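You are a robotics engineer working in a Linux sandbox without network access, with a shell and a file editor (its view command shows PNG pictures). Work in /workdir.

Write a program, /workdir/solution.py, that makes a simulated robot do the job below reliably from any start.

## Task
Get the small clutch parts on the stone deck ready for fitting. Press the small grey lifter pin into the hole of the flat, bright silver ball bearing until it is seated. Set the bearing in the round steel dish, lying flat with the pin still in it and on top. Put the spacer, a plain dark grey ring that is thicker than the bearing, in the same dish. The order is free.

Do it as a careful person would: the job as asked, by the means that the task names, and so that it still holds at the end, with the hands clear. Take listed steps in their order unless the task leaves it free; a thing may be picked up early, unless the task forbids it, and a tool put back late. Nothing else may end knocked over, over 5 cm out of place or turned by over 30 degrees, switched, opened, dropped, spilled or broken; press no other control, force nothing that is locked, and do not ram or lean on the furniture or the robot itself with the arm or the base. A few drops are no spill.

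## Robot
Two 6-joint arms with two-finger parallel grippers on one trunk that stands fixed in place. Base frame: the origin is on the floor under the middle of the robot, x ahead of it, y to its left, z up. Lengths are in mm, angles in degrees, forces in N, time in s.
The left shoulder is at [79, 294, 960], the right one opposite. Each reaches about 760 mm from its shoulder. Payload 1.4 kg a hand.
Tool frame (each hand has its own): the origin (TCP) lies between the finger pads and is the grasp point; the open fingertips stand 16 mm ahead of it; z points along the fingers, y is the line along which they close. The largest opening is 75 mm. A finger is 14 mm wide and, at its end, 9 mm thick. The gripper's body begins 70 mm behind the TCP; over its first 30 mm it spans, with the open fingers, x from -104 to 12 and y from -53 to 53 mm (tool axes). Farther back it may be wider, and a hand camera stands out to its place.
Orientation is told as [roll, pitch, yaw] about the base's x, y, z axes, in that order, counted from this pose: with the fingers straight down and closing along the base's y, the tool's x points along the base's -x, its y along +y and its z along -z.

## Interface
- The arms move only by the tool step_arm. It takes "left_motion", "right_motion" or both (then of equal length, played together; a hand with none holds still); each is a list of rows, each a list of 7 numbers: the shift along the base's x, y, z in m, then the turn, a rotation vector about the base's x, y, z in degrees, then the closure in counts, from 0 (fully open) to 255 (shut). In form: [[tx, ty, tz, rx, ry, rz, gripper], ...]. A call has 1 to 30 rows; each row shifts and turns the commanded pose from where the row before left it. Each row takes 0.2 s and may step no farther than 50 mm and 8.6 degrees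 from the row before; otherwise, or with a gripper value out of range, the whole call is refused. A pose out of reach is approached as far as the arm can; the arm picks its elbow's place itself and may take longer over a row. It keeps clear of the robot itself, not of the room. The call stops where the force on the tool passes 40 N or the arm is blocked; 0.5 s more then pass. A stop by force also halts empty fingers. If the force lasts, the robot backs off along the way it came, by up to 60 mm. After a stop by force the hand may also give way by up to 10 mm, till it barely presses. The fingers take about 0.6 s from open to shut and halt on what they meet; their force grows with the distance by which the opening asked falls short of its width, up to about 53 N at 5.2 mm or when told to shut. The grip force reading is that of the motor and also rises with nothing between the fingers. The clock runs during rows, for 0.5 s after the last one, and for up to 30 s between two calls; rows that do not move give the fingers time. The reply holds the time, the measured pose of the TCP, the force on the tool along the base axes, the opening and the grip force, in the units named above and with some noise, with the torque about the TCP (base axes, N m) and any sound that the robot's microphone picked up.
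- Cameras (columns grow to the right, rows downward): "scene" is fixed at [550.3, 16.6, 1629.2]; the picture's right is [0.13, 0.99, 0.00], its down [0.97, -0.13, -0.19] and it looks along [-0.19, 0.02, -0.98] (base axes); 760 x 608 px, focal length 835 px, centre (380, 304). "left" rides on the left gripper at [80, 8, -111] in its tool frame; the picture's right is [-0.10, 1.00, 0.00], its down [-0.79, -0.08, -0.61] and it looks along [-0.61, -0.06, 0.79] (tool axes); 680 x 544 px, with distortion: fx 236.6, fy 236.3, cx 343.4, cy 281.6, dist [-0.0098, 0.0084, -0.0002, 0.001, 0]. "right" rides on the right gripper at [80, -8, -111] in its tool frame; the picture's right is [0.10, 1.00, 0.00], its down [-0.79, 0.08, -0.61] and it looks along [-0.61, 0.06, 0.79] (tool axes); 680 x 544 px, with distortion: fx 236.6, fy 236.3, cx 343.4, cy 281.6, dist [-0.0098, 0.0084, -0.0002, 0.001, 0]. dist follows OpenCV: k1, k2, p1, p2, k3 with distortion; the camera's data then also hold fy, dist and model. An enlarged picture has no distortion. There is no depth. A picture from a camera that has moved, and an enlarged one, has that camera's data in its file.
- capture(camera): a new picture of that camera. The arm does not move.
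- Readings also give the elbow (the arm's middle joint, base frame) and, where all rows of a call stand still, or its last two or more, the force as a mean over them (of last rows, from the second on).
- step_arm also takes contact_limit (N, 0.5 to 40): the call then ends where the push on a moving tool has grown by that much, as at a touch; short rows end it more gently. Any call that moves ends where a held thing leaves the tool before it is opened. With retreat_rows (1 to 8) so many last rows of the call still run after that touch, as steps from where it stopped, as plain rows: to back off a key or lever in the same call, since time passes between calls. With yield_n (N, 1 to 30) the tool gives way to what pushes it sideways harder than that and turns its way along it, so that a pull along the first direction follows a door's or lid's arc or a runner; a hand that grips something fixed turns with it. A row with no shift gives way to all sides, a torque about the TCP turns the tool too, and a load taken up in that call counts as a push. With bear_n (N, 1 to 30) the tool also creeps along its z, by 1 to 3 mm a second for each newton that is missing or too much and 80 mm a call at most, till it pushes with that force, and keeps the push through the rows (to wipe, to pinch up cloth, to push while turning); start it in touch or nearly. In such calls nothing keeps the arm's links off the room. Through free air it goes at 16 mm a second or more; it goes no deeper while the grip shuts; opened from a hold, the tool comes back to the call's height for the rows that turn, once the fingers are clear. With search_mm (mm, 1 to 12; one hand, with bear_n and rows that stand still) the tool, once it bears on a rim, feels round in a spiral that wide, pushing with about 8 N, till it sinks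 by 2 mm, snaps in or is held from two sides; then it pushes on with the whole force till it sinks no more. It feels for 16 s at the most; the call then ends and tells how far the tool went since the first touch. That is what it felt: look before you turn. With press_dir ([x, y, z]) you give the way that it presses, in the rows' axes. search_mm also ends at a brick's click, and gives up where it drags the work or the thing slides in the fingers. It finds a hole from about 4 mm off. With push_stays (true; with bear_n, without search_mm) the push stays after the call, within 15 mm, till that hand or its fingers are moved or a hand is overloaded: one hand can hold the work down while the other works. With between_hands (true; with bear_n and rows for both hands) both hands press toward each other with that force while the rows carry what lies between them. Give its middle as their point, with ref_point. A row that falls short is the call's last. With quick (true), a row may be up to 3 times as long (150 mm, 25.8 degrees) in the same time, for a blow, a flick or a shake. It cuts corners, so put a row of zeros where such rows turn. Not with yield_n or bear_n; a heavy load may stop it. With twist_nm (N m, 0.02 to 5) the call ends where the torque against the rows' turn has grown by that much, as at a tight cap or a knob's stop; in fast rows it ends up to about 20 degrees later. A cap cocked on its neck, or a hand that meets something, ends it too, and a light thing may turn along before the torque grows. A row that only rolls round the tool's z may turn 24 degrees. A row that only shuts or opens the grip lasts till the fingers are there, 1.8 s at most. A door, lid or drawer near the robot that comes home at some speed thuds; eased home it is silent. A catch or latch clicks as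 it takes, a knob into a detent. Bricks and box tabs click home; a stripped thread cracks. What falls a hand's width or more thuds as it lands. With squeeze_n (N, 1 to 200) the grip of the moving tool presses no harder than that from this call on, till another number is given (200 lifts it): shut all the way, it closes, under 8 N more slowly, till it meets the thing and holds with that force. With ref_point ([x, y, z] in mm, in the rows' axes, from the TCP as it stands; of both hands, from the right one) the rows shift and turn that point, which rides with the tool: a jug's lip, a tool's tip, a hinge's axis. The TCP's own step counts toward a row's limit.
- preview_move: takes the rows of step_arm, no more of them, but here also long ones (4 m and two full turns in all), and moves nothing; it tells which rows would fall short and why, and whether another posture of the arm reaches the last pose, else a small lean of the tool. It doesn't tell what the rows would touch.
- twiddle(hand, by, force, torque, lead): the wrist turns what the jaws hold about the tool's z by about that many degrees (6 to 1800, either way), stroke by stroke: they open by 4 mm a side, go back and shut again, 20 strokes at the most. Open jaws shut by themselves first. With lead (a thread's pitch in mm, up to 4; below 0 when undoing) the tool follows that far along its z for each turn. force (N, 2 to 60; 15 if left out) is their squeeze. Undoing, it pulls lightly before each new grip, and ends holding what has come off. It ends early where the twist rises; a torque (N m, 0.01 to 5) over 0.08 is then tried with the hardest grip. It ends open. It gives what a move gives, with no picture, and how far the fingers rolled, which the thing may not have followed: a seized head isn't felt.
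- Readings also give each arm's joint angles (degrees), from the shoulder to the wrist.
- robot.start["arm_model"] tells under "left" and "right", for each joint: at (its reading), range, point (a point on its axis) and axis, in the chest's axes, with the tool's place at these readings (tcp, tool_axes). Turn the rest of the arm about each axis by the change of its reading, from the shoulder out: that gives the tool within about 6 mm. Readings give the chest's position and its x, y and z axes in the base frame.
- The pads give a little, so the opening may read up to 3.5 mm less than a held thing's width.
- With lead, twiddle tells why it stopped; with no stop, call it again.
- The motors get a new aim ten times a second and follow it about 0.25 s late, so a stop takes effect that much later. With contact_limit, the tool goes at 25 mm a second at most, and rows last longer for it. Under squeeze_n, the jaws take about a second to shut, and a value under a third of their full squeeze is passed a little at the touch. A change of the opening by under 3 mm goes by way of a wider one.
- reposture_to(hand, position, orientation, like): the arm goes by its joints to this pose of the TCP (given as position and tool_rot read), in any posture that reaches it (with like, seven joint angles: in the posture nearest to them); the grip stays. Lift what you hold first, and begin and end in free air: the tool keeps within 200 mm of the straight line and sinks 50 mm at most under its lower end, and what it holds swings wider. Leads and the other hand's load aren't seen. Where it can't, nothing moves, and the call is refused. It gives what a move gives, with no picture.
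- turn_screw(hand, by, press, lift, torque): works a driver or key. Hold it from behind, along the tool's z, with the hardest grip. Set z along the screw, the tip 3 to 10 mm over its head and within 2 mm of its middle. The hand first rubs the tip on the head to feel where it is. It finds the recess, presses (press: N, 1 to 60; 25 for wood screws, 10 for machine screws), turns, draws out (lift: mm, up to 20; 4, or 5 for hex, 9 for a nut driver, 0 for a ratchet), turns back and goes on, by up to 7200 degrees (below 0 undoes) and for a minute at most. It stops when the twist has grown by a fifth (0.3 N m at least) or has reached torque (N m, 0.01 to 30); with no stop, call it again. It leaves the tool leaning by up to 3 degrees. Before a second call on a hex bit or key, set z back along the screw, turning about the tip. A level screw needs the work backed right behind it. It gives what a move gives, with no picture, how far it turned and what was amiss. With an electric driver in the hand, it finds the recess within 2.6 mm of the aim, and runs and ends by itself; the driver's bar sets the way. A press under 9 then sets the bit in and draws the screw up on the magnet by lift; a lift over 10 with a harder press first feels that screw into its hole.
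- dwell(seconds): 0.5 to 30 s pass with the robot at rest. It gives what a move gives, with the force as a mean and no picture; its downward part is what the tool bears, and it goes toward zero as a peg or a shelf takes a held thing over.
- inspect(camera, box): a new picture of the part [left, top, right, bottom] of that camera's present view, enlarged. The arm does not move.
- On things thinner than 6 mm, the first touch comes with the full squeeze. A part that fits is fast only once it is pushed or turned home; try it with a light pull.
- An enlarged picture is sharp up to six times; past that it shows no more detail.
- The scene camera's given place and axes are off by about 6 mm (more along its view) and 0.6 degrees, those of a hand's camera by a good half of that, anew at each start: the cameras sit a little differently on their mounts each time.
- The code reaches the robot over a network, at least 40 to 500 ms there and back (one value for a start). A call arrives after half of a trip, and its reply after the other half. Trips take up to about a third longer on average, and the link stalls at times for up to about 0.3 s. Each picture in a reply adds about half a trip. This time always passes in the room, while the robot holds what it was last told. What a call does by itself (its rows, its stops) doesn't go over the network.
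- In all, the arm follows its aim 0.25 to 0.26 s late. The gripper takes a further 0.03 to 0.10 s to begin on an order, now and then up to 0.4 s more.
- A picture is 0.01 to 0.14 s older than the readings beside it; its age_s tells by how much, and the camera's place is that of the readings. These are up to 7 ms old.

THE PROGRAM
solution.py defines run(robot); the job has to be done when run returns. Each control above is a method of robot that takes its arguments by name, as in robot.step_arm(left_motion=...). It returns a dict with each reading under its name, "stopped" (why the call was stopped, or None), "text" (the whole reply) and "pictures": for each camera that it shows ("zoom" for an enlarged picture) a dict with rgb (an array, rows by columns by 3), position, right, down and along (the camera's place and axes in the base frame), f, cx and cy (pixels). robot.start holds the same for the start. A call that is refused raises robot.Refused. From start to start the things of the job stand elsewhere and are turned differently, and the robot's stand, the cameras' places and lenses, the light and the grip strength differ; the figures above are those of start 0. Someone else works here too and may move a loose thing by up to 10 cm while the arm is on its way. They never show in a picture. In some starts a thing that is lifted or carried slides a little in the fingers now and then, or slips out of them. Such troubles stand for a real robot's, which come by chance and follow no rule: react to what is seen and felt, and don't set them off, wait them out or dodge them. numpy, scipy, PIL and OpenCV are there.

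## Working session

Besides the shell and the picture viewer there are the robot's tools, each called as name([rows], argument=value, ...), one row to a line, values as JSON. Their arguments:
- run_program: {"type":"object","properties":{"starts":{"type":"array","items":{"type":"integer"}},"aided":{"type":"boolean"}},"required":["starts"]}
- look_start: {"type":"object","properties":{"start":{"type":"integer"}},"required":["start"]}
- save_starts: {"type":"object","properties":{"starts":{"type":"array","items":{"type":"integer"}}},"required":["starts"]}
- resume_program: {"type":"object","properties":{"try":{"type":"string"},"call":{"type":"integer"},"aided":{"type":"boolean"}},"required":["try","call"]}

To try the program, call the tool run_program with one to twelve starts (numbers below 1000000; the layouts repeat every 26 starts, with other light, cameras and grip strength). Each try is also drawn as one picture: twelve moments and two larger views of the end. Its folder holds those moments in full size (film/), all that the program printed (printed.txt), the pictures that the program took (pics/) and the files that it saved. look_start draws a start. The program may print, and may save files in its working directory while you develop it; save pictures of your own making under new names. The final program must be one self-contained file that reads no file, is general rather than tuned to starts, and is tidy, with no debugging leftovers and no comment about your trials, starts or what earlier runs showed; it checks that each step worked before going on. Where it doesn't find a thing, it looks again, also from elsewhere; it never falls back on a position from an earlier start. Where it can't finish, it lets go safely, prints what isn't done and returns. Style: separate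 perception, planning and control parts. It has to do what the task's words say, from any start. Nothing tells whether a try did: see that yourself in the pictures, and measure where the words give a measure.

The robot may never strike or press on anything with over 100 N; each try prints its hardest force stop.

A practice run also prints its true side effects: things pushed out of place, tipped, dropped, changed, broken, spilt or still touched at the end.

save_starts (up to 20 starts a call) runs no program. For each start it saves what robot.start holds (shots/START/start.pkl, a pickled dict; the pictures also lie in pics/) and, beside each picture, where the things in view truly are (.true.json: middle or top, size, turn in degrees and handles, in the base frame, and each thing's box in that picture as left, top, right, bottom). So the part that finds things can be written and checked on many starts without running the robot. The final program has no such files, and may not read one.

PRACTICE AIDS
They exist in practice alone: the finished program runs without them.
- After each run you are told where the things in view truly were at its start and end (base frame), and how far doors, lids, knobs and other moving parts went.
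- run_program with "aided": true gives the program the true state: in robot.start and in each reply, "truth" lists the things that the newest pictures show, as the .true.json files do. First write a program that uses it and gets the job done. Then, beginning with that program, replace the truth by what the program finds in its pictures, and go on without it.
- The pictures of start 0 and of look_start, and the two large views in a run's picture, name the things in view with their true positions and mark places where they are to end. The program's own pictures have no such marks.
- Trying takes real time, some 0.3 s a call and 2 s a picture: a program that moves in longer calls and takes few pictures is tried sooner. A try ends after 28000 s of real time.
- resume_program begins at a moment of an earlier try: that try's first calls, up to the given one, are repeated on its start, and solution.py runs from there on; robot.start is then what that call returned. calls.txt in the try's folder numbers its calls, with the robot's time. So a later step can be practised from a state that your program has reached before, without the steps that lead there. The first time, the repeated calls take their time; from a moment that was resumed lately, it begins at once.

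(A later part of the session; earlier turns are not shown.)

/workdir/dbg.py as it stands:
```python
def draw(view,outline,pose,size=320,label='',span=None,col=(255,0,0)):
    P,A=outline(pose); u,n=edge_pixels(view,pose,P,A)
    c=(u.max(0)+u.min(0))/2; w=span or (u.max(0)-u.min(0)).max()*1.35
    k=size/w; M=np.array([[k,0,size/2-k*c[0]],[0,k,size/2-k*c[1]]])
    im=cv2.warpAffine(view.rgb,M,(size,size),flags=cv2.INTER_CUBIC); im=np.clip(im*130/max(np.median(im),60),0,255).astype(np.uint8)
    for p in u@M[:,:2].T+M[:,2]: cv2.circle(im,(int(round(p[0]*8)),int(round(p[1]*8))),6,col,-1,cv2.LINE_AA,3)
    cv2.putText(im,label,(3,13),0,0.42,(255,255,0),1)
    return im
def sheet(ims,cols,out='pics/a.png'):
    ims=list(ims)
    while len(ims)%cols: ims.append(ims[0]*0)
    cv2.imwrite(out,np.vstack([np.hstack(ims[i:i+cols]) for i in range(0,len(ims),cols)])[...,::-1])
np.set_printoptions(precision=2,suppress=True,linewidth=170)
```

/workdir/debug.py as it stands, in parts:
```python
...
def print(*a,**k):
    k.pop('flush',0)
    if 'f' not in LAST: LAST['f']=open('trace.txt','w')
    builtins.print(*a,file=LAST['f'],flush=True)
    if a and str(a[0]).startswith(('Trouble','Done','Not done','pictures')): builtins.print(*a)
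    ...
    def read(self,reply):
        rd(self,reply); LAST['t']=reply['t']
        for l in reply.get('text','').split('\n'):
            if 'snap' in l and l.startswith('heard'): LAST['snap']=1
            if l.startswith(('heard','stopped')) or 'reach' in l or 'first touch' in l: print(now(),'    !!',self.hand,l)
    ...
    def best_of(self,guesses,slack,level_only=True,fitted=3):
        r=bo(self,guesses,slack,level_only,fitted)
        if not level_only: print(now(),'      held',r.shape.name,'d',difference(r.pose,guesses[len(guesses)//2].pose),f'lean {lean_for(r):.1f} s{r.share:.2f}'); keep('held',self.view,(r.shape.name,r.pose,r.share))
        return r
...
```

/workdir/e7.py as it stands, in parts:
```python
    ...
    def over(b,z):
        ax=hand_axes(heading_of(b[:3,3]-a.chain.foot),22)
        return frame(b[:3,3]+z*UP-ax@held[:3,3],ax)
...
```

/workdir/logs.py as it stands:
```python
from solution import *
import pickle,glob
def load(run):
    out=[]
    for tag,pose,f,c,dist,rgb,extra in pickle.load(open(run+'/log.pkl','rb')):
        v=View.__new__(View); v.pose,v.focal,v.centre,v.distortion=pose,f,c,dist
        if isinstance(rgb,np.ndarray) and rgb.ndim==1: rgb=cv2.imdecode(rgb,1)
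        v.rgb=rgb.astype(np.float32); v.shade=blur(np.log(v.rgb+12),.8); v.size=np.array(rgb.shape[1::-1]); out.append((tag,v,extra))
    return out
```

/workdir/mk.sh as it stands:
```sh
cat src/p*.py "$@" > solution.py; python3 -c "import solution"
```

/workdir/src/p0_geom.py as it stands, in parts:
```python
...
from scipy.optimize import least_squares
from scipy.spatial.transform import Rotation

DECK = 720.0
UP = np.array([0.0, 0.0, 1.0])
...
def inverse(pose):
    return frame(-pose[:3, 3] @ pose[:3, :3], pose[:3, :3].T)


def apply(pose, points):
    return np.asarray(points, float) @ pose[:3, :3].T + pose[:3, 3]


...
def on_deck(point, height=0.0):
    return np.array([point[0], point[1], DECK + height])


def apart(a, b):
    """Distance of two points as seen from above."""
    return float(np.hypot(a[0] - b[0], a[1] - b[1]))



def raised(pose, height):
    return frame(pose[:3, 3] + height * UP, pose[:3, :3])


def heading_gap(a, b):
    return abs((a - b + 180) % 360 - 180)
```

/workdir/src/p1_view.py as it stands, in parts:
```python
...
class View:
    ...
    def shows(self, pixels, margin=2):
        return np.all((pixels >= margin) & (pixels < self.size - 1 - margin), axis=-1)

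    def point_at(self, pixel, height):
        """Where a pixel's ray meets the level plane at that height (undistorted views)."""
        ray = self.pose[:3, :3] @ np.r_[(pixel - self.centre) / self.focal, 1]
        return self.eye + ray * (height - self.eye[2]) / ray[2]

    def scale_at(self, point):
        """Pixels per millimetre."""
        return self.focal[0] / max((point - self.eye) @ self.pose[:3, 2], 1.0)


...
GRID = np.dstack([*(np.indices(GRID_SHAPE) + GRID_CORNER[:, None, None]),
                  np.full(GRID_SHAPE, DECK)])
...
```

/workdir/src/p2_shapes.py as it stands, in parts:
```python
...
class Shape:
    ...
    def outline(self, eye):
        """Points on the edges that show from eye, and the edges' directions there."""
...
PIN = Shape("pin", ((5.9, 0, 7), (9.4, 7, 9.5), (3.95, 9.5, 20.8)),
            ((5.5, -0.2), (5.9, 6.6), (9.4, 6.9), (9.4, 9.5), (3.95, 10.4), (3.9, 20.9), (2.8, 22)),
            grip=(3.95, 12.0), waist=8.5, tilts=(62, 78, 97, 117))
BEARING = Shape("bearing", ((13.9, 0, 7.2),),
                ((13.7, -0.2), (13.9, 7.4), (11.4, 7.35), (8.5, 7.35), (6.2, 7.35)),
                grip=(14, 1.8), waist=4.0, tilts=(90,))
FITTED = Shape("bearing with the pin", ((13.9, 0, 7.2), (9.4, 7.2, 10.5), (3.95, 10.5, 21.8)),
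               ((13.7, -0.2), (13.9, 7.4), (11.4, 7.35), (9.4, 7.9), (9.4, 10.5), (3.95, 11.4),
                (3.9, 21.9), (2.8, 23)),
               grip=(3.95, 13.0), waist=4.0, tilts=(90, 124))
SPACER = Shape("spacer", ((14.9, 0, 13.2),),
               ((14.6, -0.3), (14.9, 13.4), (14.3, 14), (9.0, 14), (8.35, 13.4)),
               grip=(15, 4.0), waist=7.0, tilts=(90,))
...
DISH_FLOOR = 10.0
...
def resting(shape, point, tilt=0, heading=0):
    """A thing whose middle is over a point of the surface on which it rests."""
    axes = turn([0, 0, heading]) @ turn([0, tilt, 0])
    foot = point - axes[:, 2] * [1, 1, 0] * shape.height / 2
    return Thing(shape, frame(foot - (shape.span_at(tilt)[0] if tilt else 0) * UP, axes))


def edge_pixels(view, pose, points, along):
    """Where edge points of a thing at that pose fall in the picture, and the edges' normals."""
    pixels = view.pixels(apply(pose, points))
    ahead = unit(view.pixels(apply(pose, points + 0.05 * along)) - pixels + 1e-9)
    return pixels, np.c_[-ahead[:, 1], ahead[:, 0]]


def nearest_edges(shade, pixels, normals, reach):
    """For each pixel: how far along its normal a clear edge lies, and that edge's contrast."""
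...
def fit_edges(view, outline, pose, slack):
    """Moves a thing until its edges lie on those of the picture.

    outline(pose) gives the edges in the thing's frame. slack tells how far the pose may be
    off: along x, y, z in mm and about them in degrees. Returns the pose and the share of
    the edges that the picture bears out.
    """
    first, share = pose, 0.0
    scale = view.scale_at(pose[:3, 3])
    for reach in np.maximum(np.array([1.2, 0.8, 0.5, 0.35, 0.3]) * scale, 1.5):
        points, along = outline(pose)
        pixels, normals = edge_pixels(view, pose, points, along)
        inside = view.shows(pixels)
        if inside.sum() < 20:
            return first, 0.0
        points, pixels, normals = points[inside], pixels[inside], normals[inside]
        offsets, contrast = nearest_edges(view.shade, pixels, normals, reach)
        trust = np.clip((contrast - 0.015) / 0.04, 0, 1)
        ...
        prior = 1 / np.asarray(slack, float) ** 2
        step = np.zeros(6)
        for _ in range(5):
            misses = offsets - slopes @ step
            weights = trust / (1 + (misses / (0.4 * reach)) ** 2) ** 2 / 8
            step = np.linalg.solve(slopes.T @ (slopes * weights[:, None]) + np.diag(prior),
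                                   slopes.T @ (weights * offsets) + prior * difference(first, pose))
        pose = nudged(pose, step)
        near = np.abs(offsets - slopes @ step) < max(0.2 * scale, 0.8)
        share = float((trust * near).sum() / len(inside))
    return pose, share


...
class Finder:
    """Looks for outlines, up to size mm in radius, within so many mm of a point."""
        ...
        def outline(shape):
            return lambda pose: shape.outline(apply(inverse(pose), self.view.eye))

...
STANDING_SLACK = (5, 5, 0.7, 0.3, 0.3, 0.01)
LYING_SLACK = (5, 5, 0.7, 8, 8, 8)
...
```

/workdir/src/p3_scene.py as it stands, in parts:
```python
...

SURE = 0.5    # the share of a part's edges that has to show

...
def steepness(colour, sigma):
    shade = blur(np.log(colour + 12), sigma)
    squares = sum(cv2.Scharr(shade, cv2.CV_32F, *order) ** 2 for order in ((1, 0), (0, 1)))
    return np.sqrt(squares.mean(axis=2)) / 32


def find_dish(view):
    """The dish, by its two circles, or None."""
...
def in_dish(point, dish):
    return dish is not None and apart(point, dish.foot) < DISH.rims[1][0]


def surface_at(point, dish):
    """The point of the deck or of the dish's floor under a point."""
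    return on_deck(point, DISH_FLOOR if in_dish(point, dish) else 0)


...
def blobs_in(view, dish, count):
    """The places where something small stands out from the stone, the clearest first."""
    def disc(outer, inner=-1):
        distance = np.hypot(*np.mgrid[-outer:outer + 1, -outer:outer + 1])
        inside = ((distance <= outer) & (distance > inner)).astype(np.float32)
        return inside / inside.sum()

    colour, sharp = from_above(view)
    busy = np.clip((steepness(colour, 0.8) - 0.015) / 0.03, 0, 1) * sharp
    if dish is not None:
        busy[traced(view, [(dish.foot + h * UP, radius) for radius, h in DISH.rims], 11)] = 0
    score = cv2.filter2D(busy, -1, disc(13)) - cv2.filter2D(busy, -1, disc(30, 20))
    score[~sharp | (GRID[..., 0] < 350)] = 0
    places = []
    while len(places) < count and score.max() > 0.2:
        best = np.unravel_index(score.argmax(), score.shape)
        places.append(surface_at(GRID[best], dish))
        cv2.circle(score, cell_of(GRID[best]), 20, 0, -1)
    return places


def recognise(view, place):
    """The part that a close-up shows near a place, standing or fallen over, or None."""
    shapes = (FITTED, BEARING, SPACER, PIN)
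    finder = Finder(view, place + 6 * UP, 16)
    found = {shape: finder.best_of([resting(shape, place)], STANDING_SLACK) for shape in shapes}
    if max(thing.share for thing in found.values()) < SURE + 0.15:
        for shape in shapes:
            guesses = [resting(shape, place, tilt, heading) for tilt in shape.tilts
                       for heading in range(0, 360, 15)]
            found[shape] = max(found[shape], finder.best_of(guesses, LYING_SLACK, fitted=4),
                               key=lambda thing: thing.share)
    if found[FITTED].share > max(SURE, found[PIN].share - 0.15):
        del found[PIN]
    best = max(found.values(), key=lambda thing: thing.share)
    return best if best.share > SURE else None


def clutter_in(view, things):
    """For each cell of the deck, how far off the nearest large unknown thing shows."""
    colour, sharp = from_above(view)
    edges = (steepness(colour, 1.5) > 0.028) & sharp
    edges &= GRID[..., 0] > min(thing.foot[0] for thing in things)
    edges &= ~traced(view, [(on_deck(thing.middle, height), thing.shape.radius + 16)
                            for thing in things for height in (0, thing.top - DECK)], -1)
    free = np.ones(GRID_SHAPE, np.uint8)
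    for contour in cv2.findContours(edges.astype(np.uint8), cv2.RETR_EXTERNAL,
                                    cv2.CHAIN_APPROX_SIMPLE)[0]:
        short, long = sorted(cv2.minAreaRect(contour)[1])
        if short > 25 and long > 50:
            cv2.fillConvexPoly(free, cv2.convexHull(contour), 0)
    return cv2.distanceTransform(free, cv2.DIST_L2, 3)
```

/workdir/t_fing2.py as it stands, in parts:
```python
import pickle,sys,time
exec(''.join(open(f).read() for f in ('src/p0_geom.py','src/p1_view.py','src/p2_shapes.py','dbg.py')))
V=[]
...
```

View /workdir/pics/a.png

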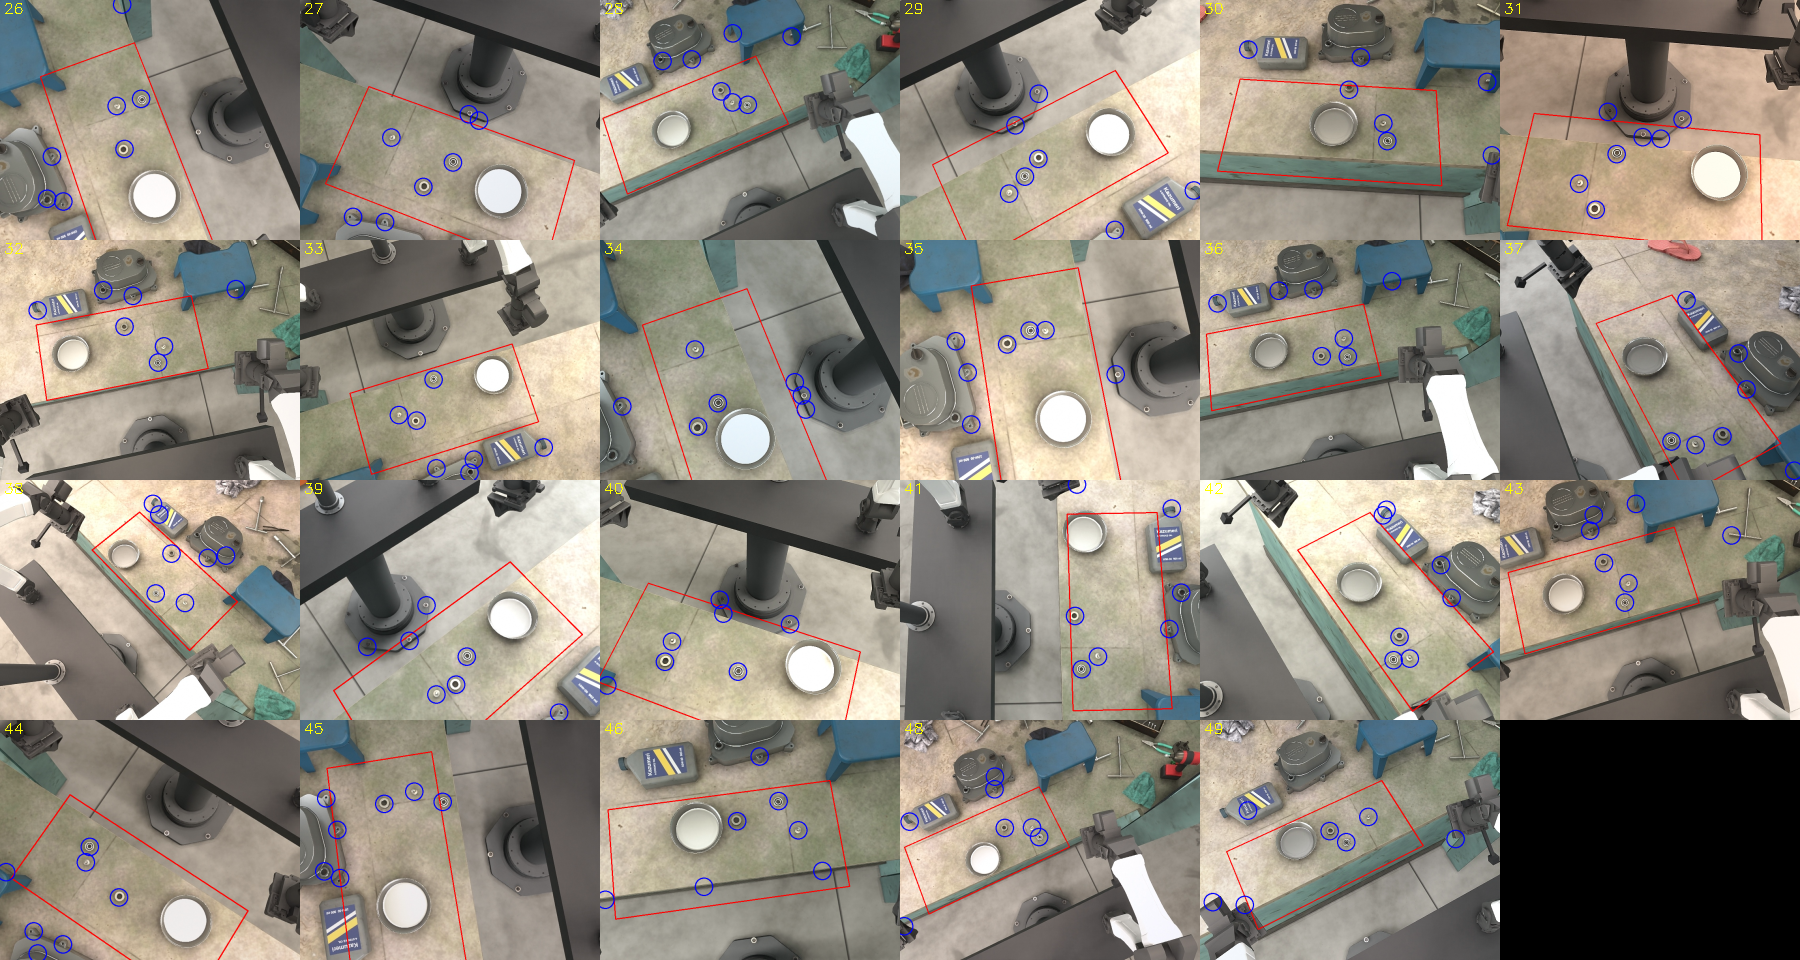

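```bash
cd /workdir; sh mk.sh; cat > t_lab.py <<'E'
from logs import *
exec(open('dbg.py').read())
NAMES={'clutch release bearing':'bearing','spacer ring':'spacer','clutch lifter pin':'pin'}
def data():
    for run in sorted(glob.glob('runs/019_*')+glob.glob('runs/020_*')):
        L=load(run)
        if not L: continue
        _,scene,truth=L[0]; dish=find_dish(scene); off=dish.foot-on_deck(truth['steel parts dish']); k=0
        for t,v,e in L:
            if t=='zoom':
                lab=[NAMES[n] for n in NAMES if n in truth and apart(on_deck(truth[n])+off,e)<18]
                yield run[-2:],'scene',k,v,e,(lab or ['-'])[0],scene,dish; k+=1
            if t=='handzoom': yield run[-2:],'hand',0,v,e[0],NAMES[e[1]],scene,dish
if __name__=='__main__':
    import time
    rows=[]
    for run,kind,k,v,p,lab,scene,dish in data():
        t0=time.time()
        f=Finder(v,p+6*UP,16)
        r={s.name:f.best_of([resting(s,p)],STANDING_SLACK) for s in (PIN,BEARING,SPACER,FITTED)}
        rows.append((run,kind,k,lab,[round(x.share,2) for x in r.values()],round(v.scale_at(p),1),p[:2].round().tolist(),time.time()-t0))
    pickle.dump(rows,open('rows.pkl','wb'))
    for kind in ('scene','hand'):
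      for lab in ('pin','bearing','spacer','-'):
        S=np.array([r[4] for r in rows if r[1]==kind and r[3]==lab])
        if len(S): print(kind,lab,len(S),'\n  min',S.min(0),'med',np.median(S,0),'max',S.max(0))
    print([ (r[0],r[2],r[3]) for r in rows if r[1]=='scene' and r[3]!='-' and r[2]>2])
    print(np.mean([r[-1] for r in rows]))
E
python3 t_lab.py
```

```text
scene pin 23 
  min [0.56 0.11 0.18 0.22] med [0.68 0.17 0.21 0.35] max [0.86 0.22 0.26 0.44]
scene bearing 23 
  min [0.25 0.5  0.29 0.36] med [0.34 0.74 0.37 0.47] max [0.41 0.9  0.45 0.62]
scene spacer 23 
  min [0.19 0.16 0.49 0.13] med [0.25 0.26 0.8  0.23] max [0.33 0.39 0.96 0.26]
scene - 92 
  min [0.04 0.04 0.04 0.04] med [0.25 0.18 0.18 0.18] max [0.46 0.48 0.37 0.42]
hand pin 45 
  min [0.51 0.12 0.12 0.26] med [0.68 0.18 0.19 0.36] max [0.88 0.22 0.26 0.44]
hand bearing 41 
  min [0.14 0.2  0.16 0.2 ] med [0.35 0.83 0.29 0.52] max [0.45 0.94 0.39 0.7 ]
hand spacer 46 
  min [0.12 0.04 0.05 0.09] med [0.24 0.2  0.83 0.18] max [0.36 0.25 0.93 0.23]
[('26', 4, 'pin'), ('27', 3, 'spacer'), ('27', 4, 'pin'), ('28', 4, 'pin'), ('29', 4, 'pin'), ('30', 3, 'spacer'), ('31', 5, 'spacer'), ('32', 6, 'pin'), ('33', 4, 'pin'), ('34', 3, 'pin'), ('35', 4, 'spacer'), ('35', 6, 'pin'), ('38', 3, 'pin'), ('39', 3, 'spacer'), ('40', 4, 'spacer'), ('41', 4, 'pin'), ('43', 5, 'pin'), ('44', 3, 'pin'), ('45', 3, 'pin'), ('46', 3, 'pin'), ('48', 4, 'pin')]
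0.2827762377546916
```

```bash
cd /workdir; cat > t_lab2.py <<'E'
from t_lab import *
rows=pickle.load(open('rows.pkl','rb')); S=(PIN,BEARING,SPACER,FITTED); idx={'pin':0,'bearing':1,'spacer':2}
ims=[]
for row,(run,kind,k,v,p,lab,scene,dish) in zip(rows,data()):
    if lab=='-': j=int(np.argmax(row[4][:3])); show=row[4][j]>0.40
    else: j=idx[lab]; show=row[4][j]<0.58
    if show:
        t=Finder(v,p+6*UP,16).best_of([resting(S[j],p)],STANDING_SLACK)
        ims.append(draw(v,lambda pose:S[j].outline(apply(inverse(pose),v.eye)),t.pose,230,f'{run} {kind} {lab} {S[j].name} {t.share:.2f}',span=52*v.scale_at(p)))
print(len(ims)); sheet(ims[:35],7)
E
python3 t_lab2.py
```

```text
23
```

View /workdir/pics/a.png

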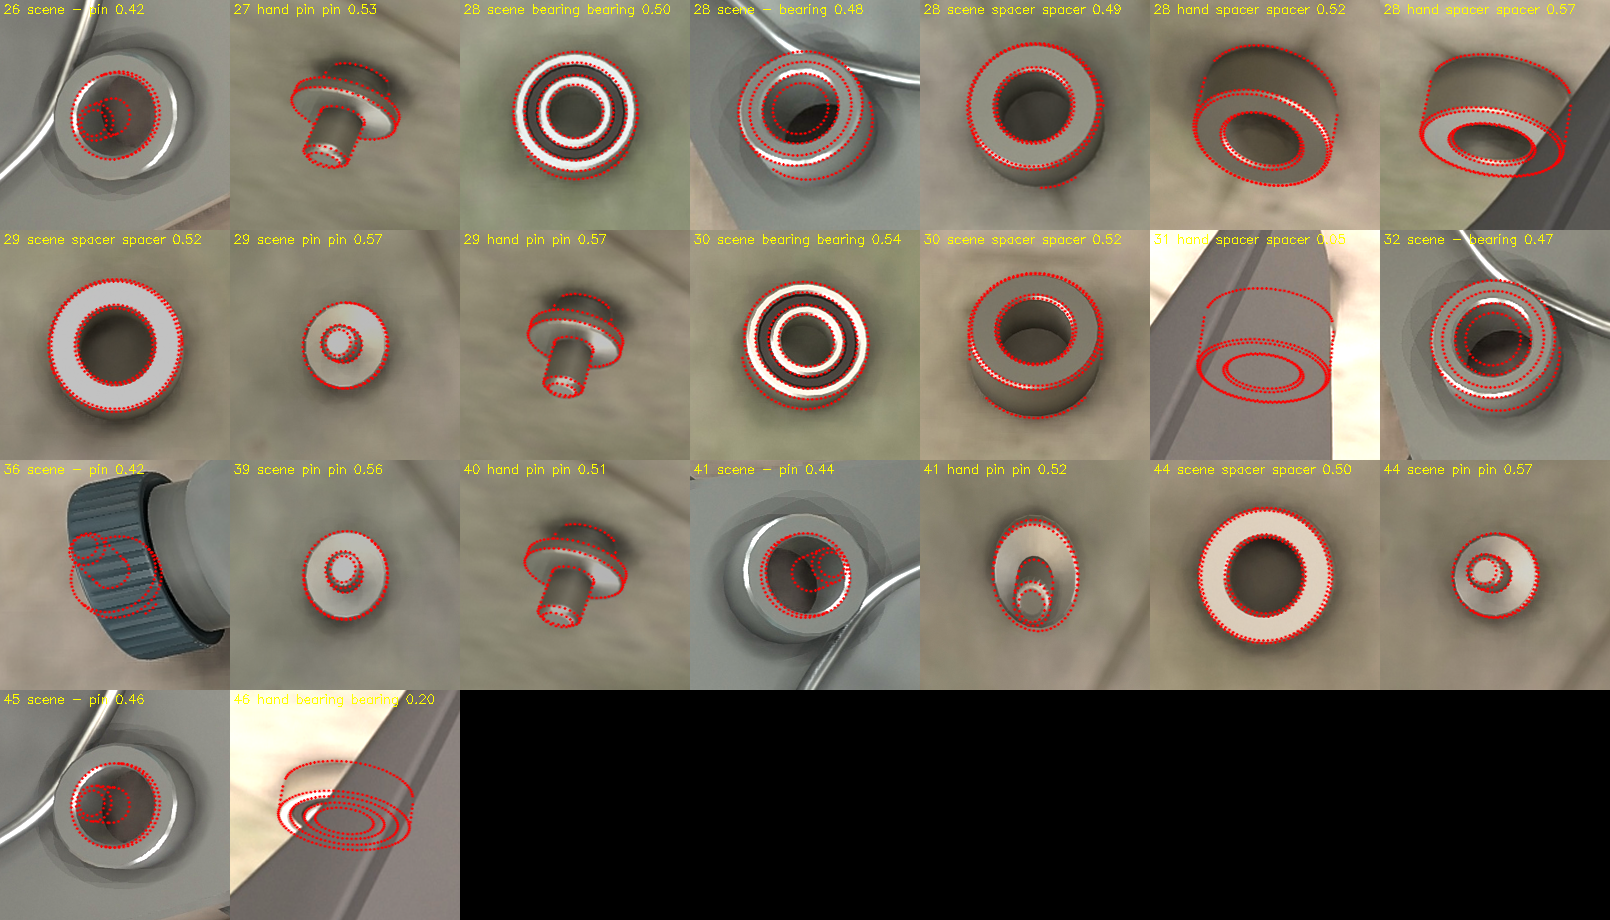

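```bash
cd /workdir; cat > t_lab3.py <<'E'
from t_lab import *
S=(PIN,BEARING,SPACER,FITTED)
def share2(view,t,tol,lo=0.015,hi=0.04):
    pts,al=t.shape.outline(apply(inverse(t.pose),view.eye)); px,n=edge_pixels(view,t.pose,pts,al); sc=view.scale_at(t.middle)
    off,c=nearest_edges(view.shade,px,n,max(1.3*tol*sc,1.5)); return float((np.clip((c-lo)/hi,0,1)*(np.abs(off)<max(tol*sc,0.8))*view.shows(px)).mean())
def unexplained(view,t,grow):
    # share of the strong edges within the grown silhouette that lie off the outline
    pts,al=t.shape.outline(apply(inverse(t.pose),view.eye)); px,n=edge_pixels(view,t.pose,pts,al); sc=view.scale_at(t.middle)
    m=np.ones(view.shade.shape[:2],np.uint8); cv2.fillConvexPoly(m,cv2.convexHull(px.astype(np.int32)),0)
    d=cv2.distanceTransform(m,cv2.DIST_L2,3)/sc
    st=steepness(view.rgb,0.25*sc)*sc
    ring=(d>1.5)&(d<grow)
    return float((st[ring]>0.2).mean()) if ring.any() else 1
rows=[]
for run,kind,k,v,p,lab,scene,dish in data():
    f=Finder(v,p+6*UP,16)
    T=[f.best_of([resting(s,p)],STANDING_SLACK) for s in S]
    rows.append((run,kind,lab,[[t.share,share2(v,t,0.3),share2(v,t,0.45),share2(v,t,0.35,0.01,0.025),unexplained(v,t,9)] for t in T]))
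pickle.dump(rows,open('rows3.pkl','wb'))
for j,lab in enumerate(('pin','bearing','spacer')):
    A=np.array([r[3][j] for r in rows if r[2]==lab and r[3][j][0]>0.3]); B=np.array([r[3][j] for r in rows if r[2]=='-']); C=np.array([r[3][j] for r in rows if r[2] not in ('-',lab)])
    print(lab,'true min',A.min(0),'p10',np.percentile(A,10,0),'max',A.max(0)); print('   clutter max',B.max(0),'other max',C.max(0)); print('   top clutter',B[np.argsort(-B[:,1])[:6]][:,[1,4]].ravel())
E
python3 t_lab3.py
```

```text
pin true min [0.51 0.65 0.79 0.7  0.  ] p10 [0.58 0.74 0.85 0.8  0.  ] max [0.88 0.95 0.99 0.99 0.02]
   clutter max [0.46 0.52 0.62 0.6  0.28] other max [0.45 0.59 0.72 0.7  0.34]
   top clutter [0.52 0.17 0.51 0.26 0.51 0.23 0.49 0.18 0.49 0.25 0.49 0.16]
bearing true min [0.5  0.57 0.7  0.65 0.  ] p10 [0.62 0.77 0.88 0.81 0.  ] max [0.94 0.99 1.   1.   0.03]
   clutter max [0.48 0.54 0.62 0.6  0.2 ] other max [0.39 0.41 0.54 0.48 0.12]
   top clutter [0.54 0.08 0.53 0.09 0.48 0.1  0.46 0.11 0.43 0.1  0.43 0.1 ]
spacer true min [0.49 0.64 0.74 0.72 0.  ] p10 [0.6  0.71 0.84 0.78 0.  ] max [0.96 0.97 0.98 0.98 0.14]
   clutter max [0.37 0.5  0.62 0.59 0.24] other max [0.45 0.62 0.76 0.71 0.07]
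   top clutter [0.5  0.08 0.49 0.08 0.48 0.09 0.47 0.08 0.46 0.09 0.45 0.08]
```

```bash
cd /workdir; python3 - <<'E'
import re
s=open('src/p2_shapes.py').read()
s=s.replace("np.array([1.2, 0.8, 0.5, 0.35, 0.3])","np.array([1.2, 0.8, 0.5, 0.35, 0.35])").replace("< max(0.2 * scale, 0.8)","< max(0.3 * scale, 0.8)")
open('src/p2_shapes.py','w').write(s)
s=open('src/p3_scene.py').read()
a=s.index('def recognise'); b=s.index('def clutter_in')
s=s[:a]+'''def bustle_round(view, thing):
    """The share of a thing's close surroundings in the picture that is taken up by edges."""
    outline = thing.shape.outline(apply(inverse(thing.pose), view.eye))
    pixels, _ = edge_pixels(view, thing.pose, *outline)
    scale = view.scale_at(thing.middle)
    outside = np.ones(view.size[::-1], np.uint8)
    cv2.fillConvexPoly(outside, cv2.convexHull(pixels.astype(np.int32)), 0)
    distance = cv2.distanceTransform(outside, cv2.DIST_L2, 3) / scale
    around = (distance > 1.5) & (distance < 9)
    return (steepness(view.rgb, scale / 4)[around] * scale > 0.2).sum() / max(around.sum(), 1)


def recognise(view, place, shapes):
    """The likeliest part near a place, standing or fallen over. Edges round it count against it."""
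    def weighed(guesses, slack, doubt):
        thing = finder.best_of(guesses, slack, fitted=4)
        return replace(thing, share=thing.share - 2 * bustle_round(view, thing) - doubt)

    finder = Finder(view, place + 6 * UP, 16)
    found = [weighed([resting(shape, place)], STANDING_SLACK, 0) for shape in shapes]
    if max(thing.share for thing in found) < SURE + 0.15:
        found += [weighed([resting(shape, place, tilt, heading) for tilt in shape.tilts
                           for heading in range(0, 360, 15)], LYING_SLACK, 0.1) for shape in shapes]
    return max(found, key=lambda thing: thing.share)


'''+s[b:]
s=s.replace("SURE = 0.5 ","SURE = 0.55")
open('src/p3_scene.py','w').write(s)
E
sh mk.sh; cat > t_lab4.py <<'E'
from t_lab import *
import time,sys
S=(PIN,BEARING,SPACER,FITTED); rows=[]
if sys.argv[1]=='a':
  for run,kind,k,v,p,lab,scene,dish in data():
    t0=time.time(); t=recognise(v,p,S); rows.append((run,kind,lab,t.shape.name,round(t.tilt),round(t.share,2),time.time()-t0))
  print('wrong',[r[:6] for r in rows if r[2]!='-' and (r[2]!=r[3] or r[4]>10)])
  print('true low',sorted(r[5] for r in rows if r[2]==r[3])[:14]); print('clutter',sorted([r[5],r[3],r[4]] for r in rows if r[2]=='-')[-8:]); print(np.mean([r[-1] for r in rows if r[2]=='-']))
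else:
  ims=[]
  for run in sorted(glob.glob('runs/016_*')+glob.glob('runs/018_*')+glob.glob('runs/014_*')):
    for tag,v,e in load(run):
      if tag=='recognise' and (e[0][2]>725 or (e[1] and (e[1][0]==FITTED.name or e[1][1][2,2]<0.9))):
        t=recognise(v,e[0],S)
        ims.append(draw(v,lambda pose:t.shape.outline(apply(inverse(pose),v.eye)),t.pose,200,f'{run[6:8]}.{run[14:]} {t.shape.name[-9:]} t{t.tilt:.0f} {t.share:.2f}',span=56*v.scale_at(e[0])))
  print(len(ims)); sheet(ims[:45],9)
E
python3 t_lab4.py a & python3 t_lab4.py b; wait
```

```text
Still running in the background as job /tmp/bash_jobs.1000/1fcba6eb5c86 (pid 4545).Traceback (most recent call last):
  File "/workdir/t_lab4.py", line 12, in <module>
    for tag,v,e in load(run):
                   ~~~~^^^^^
  File "/workdir/logs.py", line 5, in load
    for tag,pose,f,c,dist,rgb,extra in pickle.load(open(run+'/log.pkl','rb')):
                                                   ~~~~^^^^^^^^^^^^^^^^^^^^^
FileNotFoundError: [Errno 2] No such file or directory: 'runs/014_start6/log.pkl'
```

View /workdir/pics/a.png

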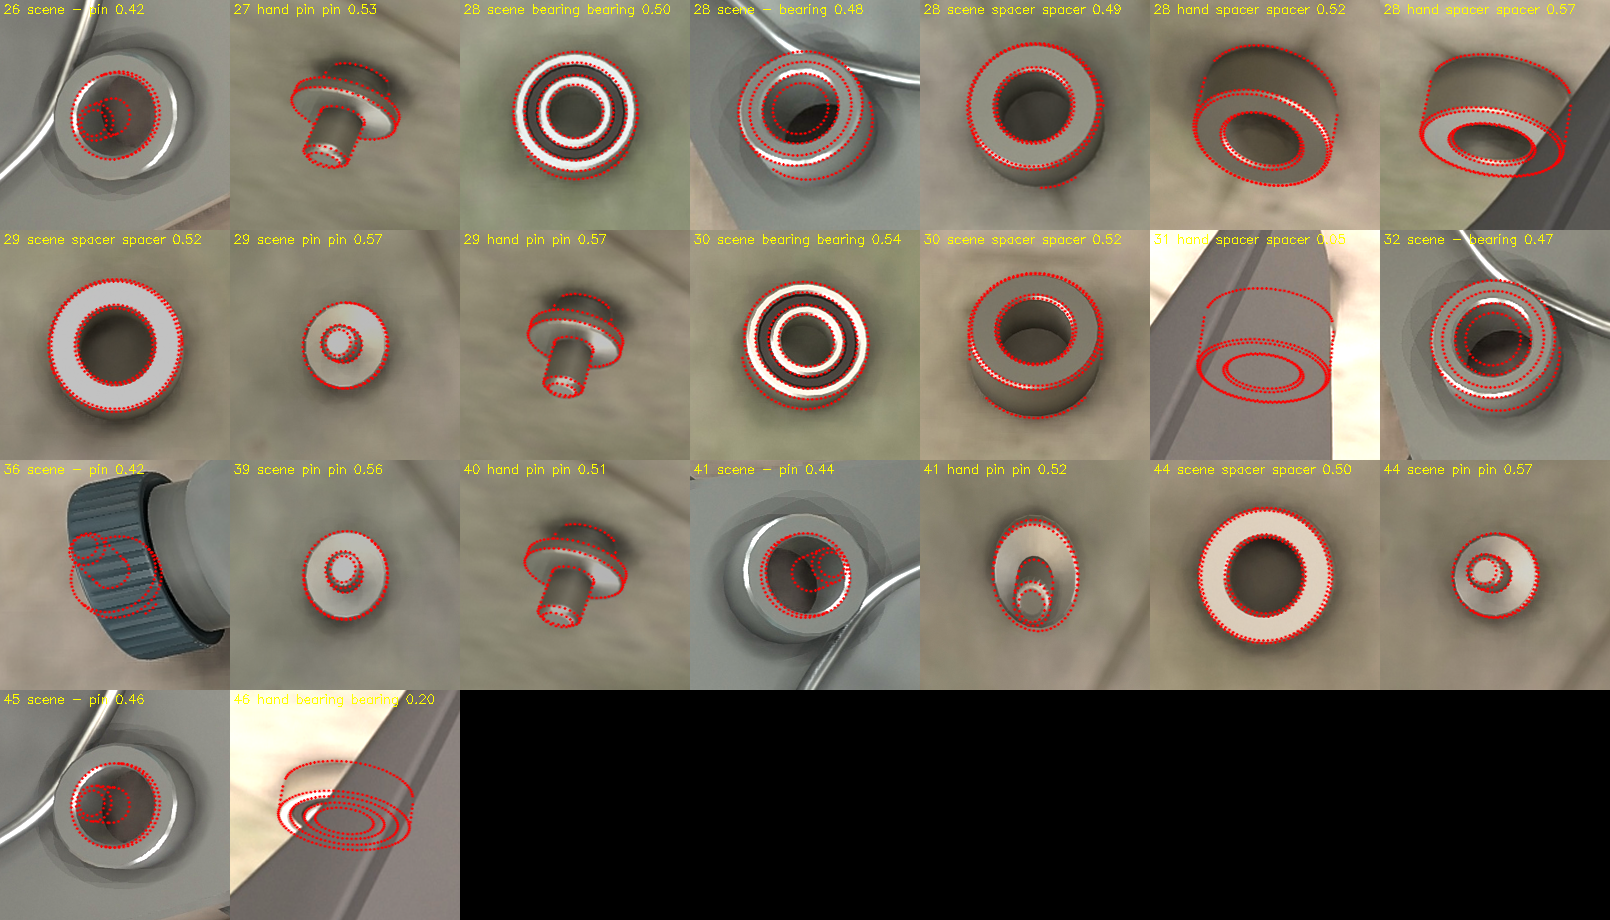

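```bash
cd /workdir; cat /tmp/bash_jobs.1000/1fcba6eb5c86/stdout; ps aux --sort=-%cpu | head -4 | cut -c1-150; sed -i 's/^    out=\[\]/    out=[]\n    import os\n    if not os.path.exists(run+"\/log.pkl"): return out/' logs.py; export OMP_NUM_THREADS=1 OPENBLAS_NUM_THREADS=1; time timeout 500 python3 t_lab4.py b; cat /tmp/bash_jobs.1000/1fcba6eb5c86/stdout
```

```text
USER       PID %CPU %MEM    VSZ   RSS TTY      STAT START   TIME COMMAND
root      3519  0.5  0.0      0     0 ?        I    13:03   0:13 [kdamond.0]
57
wrong [('31', 'hand', 'spacer', 'bearing', 89, np.float64(0.39)), ('46', 'hand', 'bearing', 'pin', 101, np.float64(0.15))]
true low [np.float64(0.58), np.float64(0.59), np.float64(0.59), np.float64(0.6), np.float64(0.63), np.float64(0.65), np.float64(0.65), np.float64(0.65), np.float64(0.66), np.float64(0.66), np.float64(0.68), np.float64(0.68), np.float64(0.68), np.float64(0.69)]
clutter [[np.float64(0.46), 'bearing', 86], [np.float64(0.47), 'pin', 82], [np.float64(0.49), 'bearing', 92], [np.float64(0.51), 'bearing', 90], [np.float64(0.51), 'bearing', 90], [np.float64(0.56), 'bearing', 85], [np.float64(0.56), 'bearing', 92], [np.float64(0.72), 'bearing', 84]]
5.016467343205991
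real	4m1.210s
user	3m51.007s
sys	0m9.543s
```

View /workdir/pics/a.png

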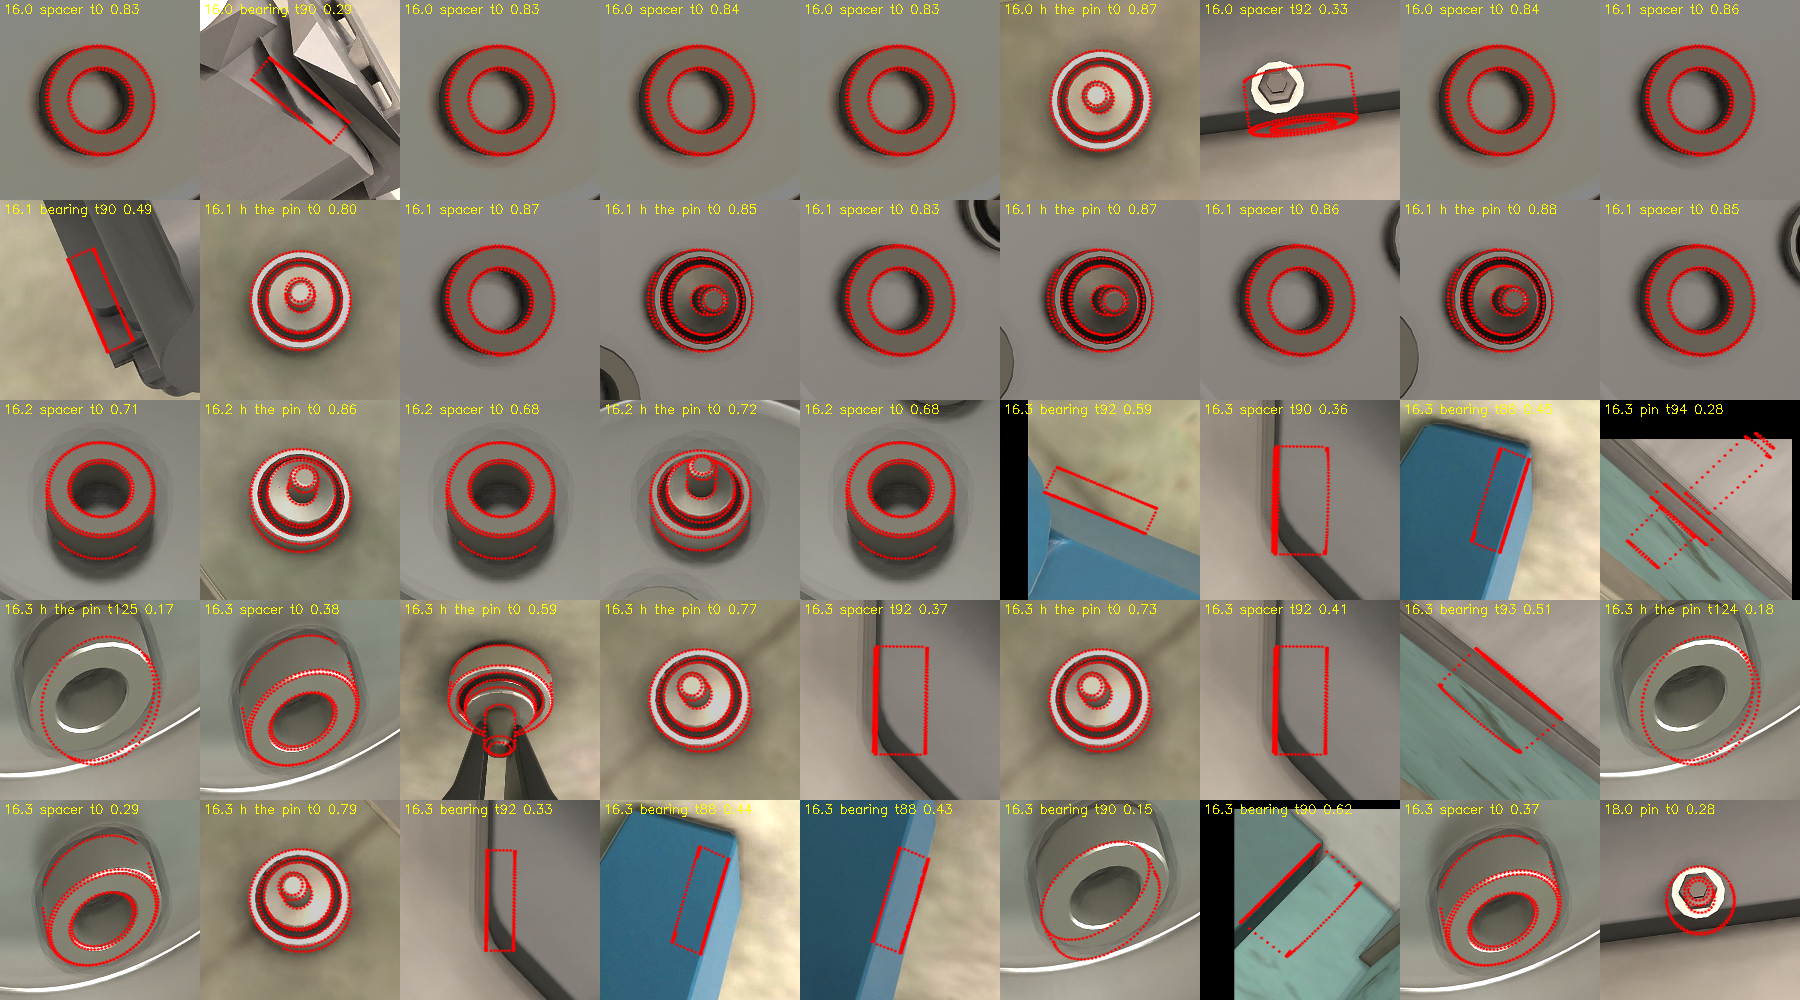

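```bash
cd /workdir; grep -n -A16 "take " runs/018_start10/printed.txt | cut -c1-190 | head -40; grep -n "step_arm" runs/018_start10/calls.txt | sed -n 18,40p | cut -c1-120
```

```text
13:  42.2 take right <pin [ 602.8 -187.4  720. ] t0 s0.69> [c0 [ 602.8 -187.4  720. ] h12 l22]
14-  52.8       open_to right 25 gap 25.0 at [ 334.5 -348.9  944.3] corner z 207.4
15-  60.6       fix [ 1.1 -1.8  0.1  0.3  0.1 -0.3] z 162 front 480
16-  60.6    see right <pin [ 602.8 -187.4  720. ] t0 s0.69> 10 -> <pin [ 603.1 -187.2  720. ] t0 s0.69> #3
17-  66.4       fix [ 0.1 -0.2  0.1  0.   0.1 -0. ] z 121 front 480
18-  66.4    see right <pin [ 603.1 -187.2  720. ] t0 s0.69> 5 -> <pin [ 602.5 -187.5  720.2] t0 s0.70> #4
19-  76.4    see right <pin [ 602.5 -187.5  720.2] t0 s0.70> 5 -> <pin [ 602.2 -187.2  720.8] t0 s0.75> #5
20-  78.5       open_to right 0 gap 6.4 at [ 604.5 -187.4  757.6] corner z 20.6
21-  80.0       open_to right 0 gap 6.4 at [ 604.4 -187.4  757.5] corner z 20.5
22-  80.0    see right <pin [ 602.2 -187.2  720.8] t0 s0.75> 5 -> None #6
23-  84.7       fix [-0.4 -0.5  0.2 -0.1 -0.  -0. ] z 133 front 480
24-  84.7    see right <bearing [ 522.5 -186.3  720. ] t0 s0.87> 8 -> <bearing [ 522.4 -186.7  720.6] t0 s0.98> #7
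25-  84.7       held pin d [-5.8 -0.6 -4.5 -0.1 -0.   0.1] lean 23.2 s0.67
26-  90.9    see right <bearing [ 522.4 -186.7  720.6] t0 s0.98> 6 -> <bearing [ 522.6 -186.6  720.9] t0 s0.84> #9
27- 102.0       pushed 4 foot [ 517.9 -188.7  724.5] miss [-3.5 -1.7 -2.4 -0.3  0.3 -0.2] F [-3.8, -0.7, 4.2]
28- 102.0    see right <bearing [ 522.6 -186.6  720.9] t0 s0.84> 6 -> <bearing [ 517.5 -188.9  720.3] t0 s0.70> #10
29- 102.0    work_in right 13.8 -> True off [0.5 0.1 4.1]
27:27 60.6 s step_arm
30:30 66.4 s step_arm
33:33 70.6 s step_arm
34:34 72.6 s step_arm
35:35 74.5 s step_arm
36:36 76.4 s step_arm
38:38 78.5 s step_arm
39:39 80.0 s step_arm
41:41 82.3 s step_arm
42:42 84.7 s step_arm
46:46 90.9 s step_arm
48:48 98.1 s step_arm
49:49 102.0 s step_arm
51:51 105.1 s step_arm
52:52 109.1 s step_arm
```

```bash
cd /workdir; python3 - <<'E'
def sub(path, pairs):
    s=open(path).read()
    for a,b in pairs:
        assert s.count(a)==1,(path,a,s.count(a))
        s=s.replace(a,b)
    open(path,'w').write(s)
def between(path,a,b,new):
    s=open(path).read(); i=s.index(a); j=s.index(b,i) if b else len(s)
    open(path,'w').write(s[:i]+new+s[j:])
open('ed.py','w').write('''def sub(path, pairs):
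    s=open(path).read()
    for a,b in pairs:
        assert s.count(a)==1,(path,a,s.count(a))
        s=s.replace(a,b)
    open(path,'w').write(s)
def between(path,a,b,new):
    s=open(path).read(); i=s.index(a); j=s.index(b,i) if b else len(s)
    open(path,'w').write(s[:i]+new+s[j:])
''')
sub('src/p2_shapes.py',[("""        near = np.abs(offsets - slopes @ step) < max(0.3 * scale, 0.8)
        share = float((trust * near).sum() / len(inside))
    return pose, share
""","""    near = np.abs(offsets - slopes @ step) < max(0.3 * scale, 0.8)
    lengths = 1 / np.exp(-cdist(pixels, pixels, "sqeuclidean") / scale ** 2).sum(axis=1)
    return pose, float(np.average(trust * near, weights=lengths) * inside.mean())
"""),("    first, share = pose, 0.0\n","    first = pose\n")])
sub('src/p0_geom.py',[("from scipy.spatial.transform","from scipy.spatial.distance import cdist\nfrom scipy.spatial.transform"),("\n\n\n\ndef raised","\n\n\ndef raised")])
between('src/p3_scene.py','def recognise','def clutter_in','''def recognise(view, place, shapes, fallen):
    """The likeliest part near a place, standing or fallen over. Edges round it count against it."""
    finder, found = Finder(view, place + 6 * UP, 16), []
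    for shape in shapes:
        if fallen:
            thing = finder.best_of([resting(shape, place, tilt, heading) for tilt in shape.tilts
                                    for heading in range(0, 360, 15)], LYING_SLACK, fitted=4)
        else:
            thing = finder.best_of([resting(shape, place)], STANDING_SLACK)
        found.append(replace(thing, share=thing.share - 2 * bustle_round(view, thing)))
    return max(found, key=lambda thing: thing.share)


''')
sub('src/p3_scene.py',[("""        places.append(surface_at(GRID[best], dish))
""","""        pixel = view.pixels(GRID[best])
        over_deck, over_dish = (view.point_at(pixel, DECK + 6 + floor) for floor in (0, DISH_FLOOR))
        places.append(surface_at(over_dish if in_dish(over_dish, dish) else over_deck, dish))
""")])
E
sh mk.sh; cat > t_lab4.py <<'E'
from t_lab import *
import time,sys
cv2.setNumThreads(1)
S=(PIN,BEARING,SPACER,FITTED); rows=[]
if sys.argv[1]=='a':
  for run,kind,k,v,p,lab,scene,dish in data():
    t=recognise(v,p,S,False); rows.append((run,kind,lab,t.shape.name,round(t.tilt),round(float(t.share),2)))
  print('wrong',[r[:6] for r in rows if r[2]!='-' and (r[2]!=r[3] or r[4]>10)])
  print('true low',sorted(r[5] for r in rows if r[2]==r[3])[:14]); print('clutter',sorted([r[5],r[3],r[4]] for r in rows if r[2]=='-')[-8:])
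else:
  for run,kind,k,v,p,lab,scene,dish in data():
    if lab=='-' and int(run)%2==0: t=recognise(v,p,S,True); rows.append((round(float(t.share),2),t.shape.name,round(t.tilt),run))
  print(sorted(rows)[-8:])
E
export OMP_NUM_THREADS=1 OPENBLAS_NUM_THREADS=1; python3 t_lab4.py a & timeout 500 python3 t_lab4.py b; wait; ls runs/014_*/ | head -30
```

```text
wrong []
true low [0.0, 0.15, 0.58, 0.59, 0.59, 0.6, 0.63, 0.64, 0.65, 0.65, 0.65, 0.67, 0.67, 0.68]
clutter [[0.34, 'pin', 0], [0.34, 'spacer', 0], [0.34, 'spacer', 0], [0.35, 'pin', 0], [0.35, 'pin', 0], [0.36, 'bearing', 0], [0.36, 'pin', 0], [0.38, 'pin', 0]]
[(0.44, 'pin', 76, '40'), (0.51, 'bearing', 90, '46'), (0.51, 'bearing', 90, '46'), (0.51, 'bearing with the pin', 123, '28'), (0.51, 'spacer', 89, '26'), (0.53, 'bearing with the pin', 119, '42'), (0.6, 'bearing', 85, '40'), (0.72, 'bearing', 84, '40')]
runs/014_start0/:
calls.txt
film
film.png
log.pkl
pics
printed.txt
solution.py

runs/014_start1/:
calls.txt
film
film.png
log.pkl
pics
printed.txt
solution.py

runs/014_start12/:
calls.txt
film
film.png
log.pkl
pics
printed.txt
solution.py

runs/014_start14/:
calls.txt
film
```

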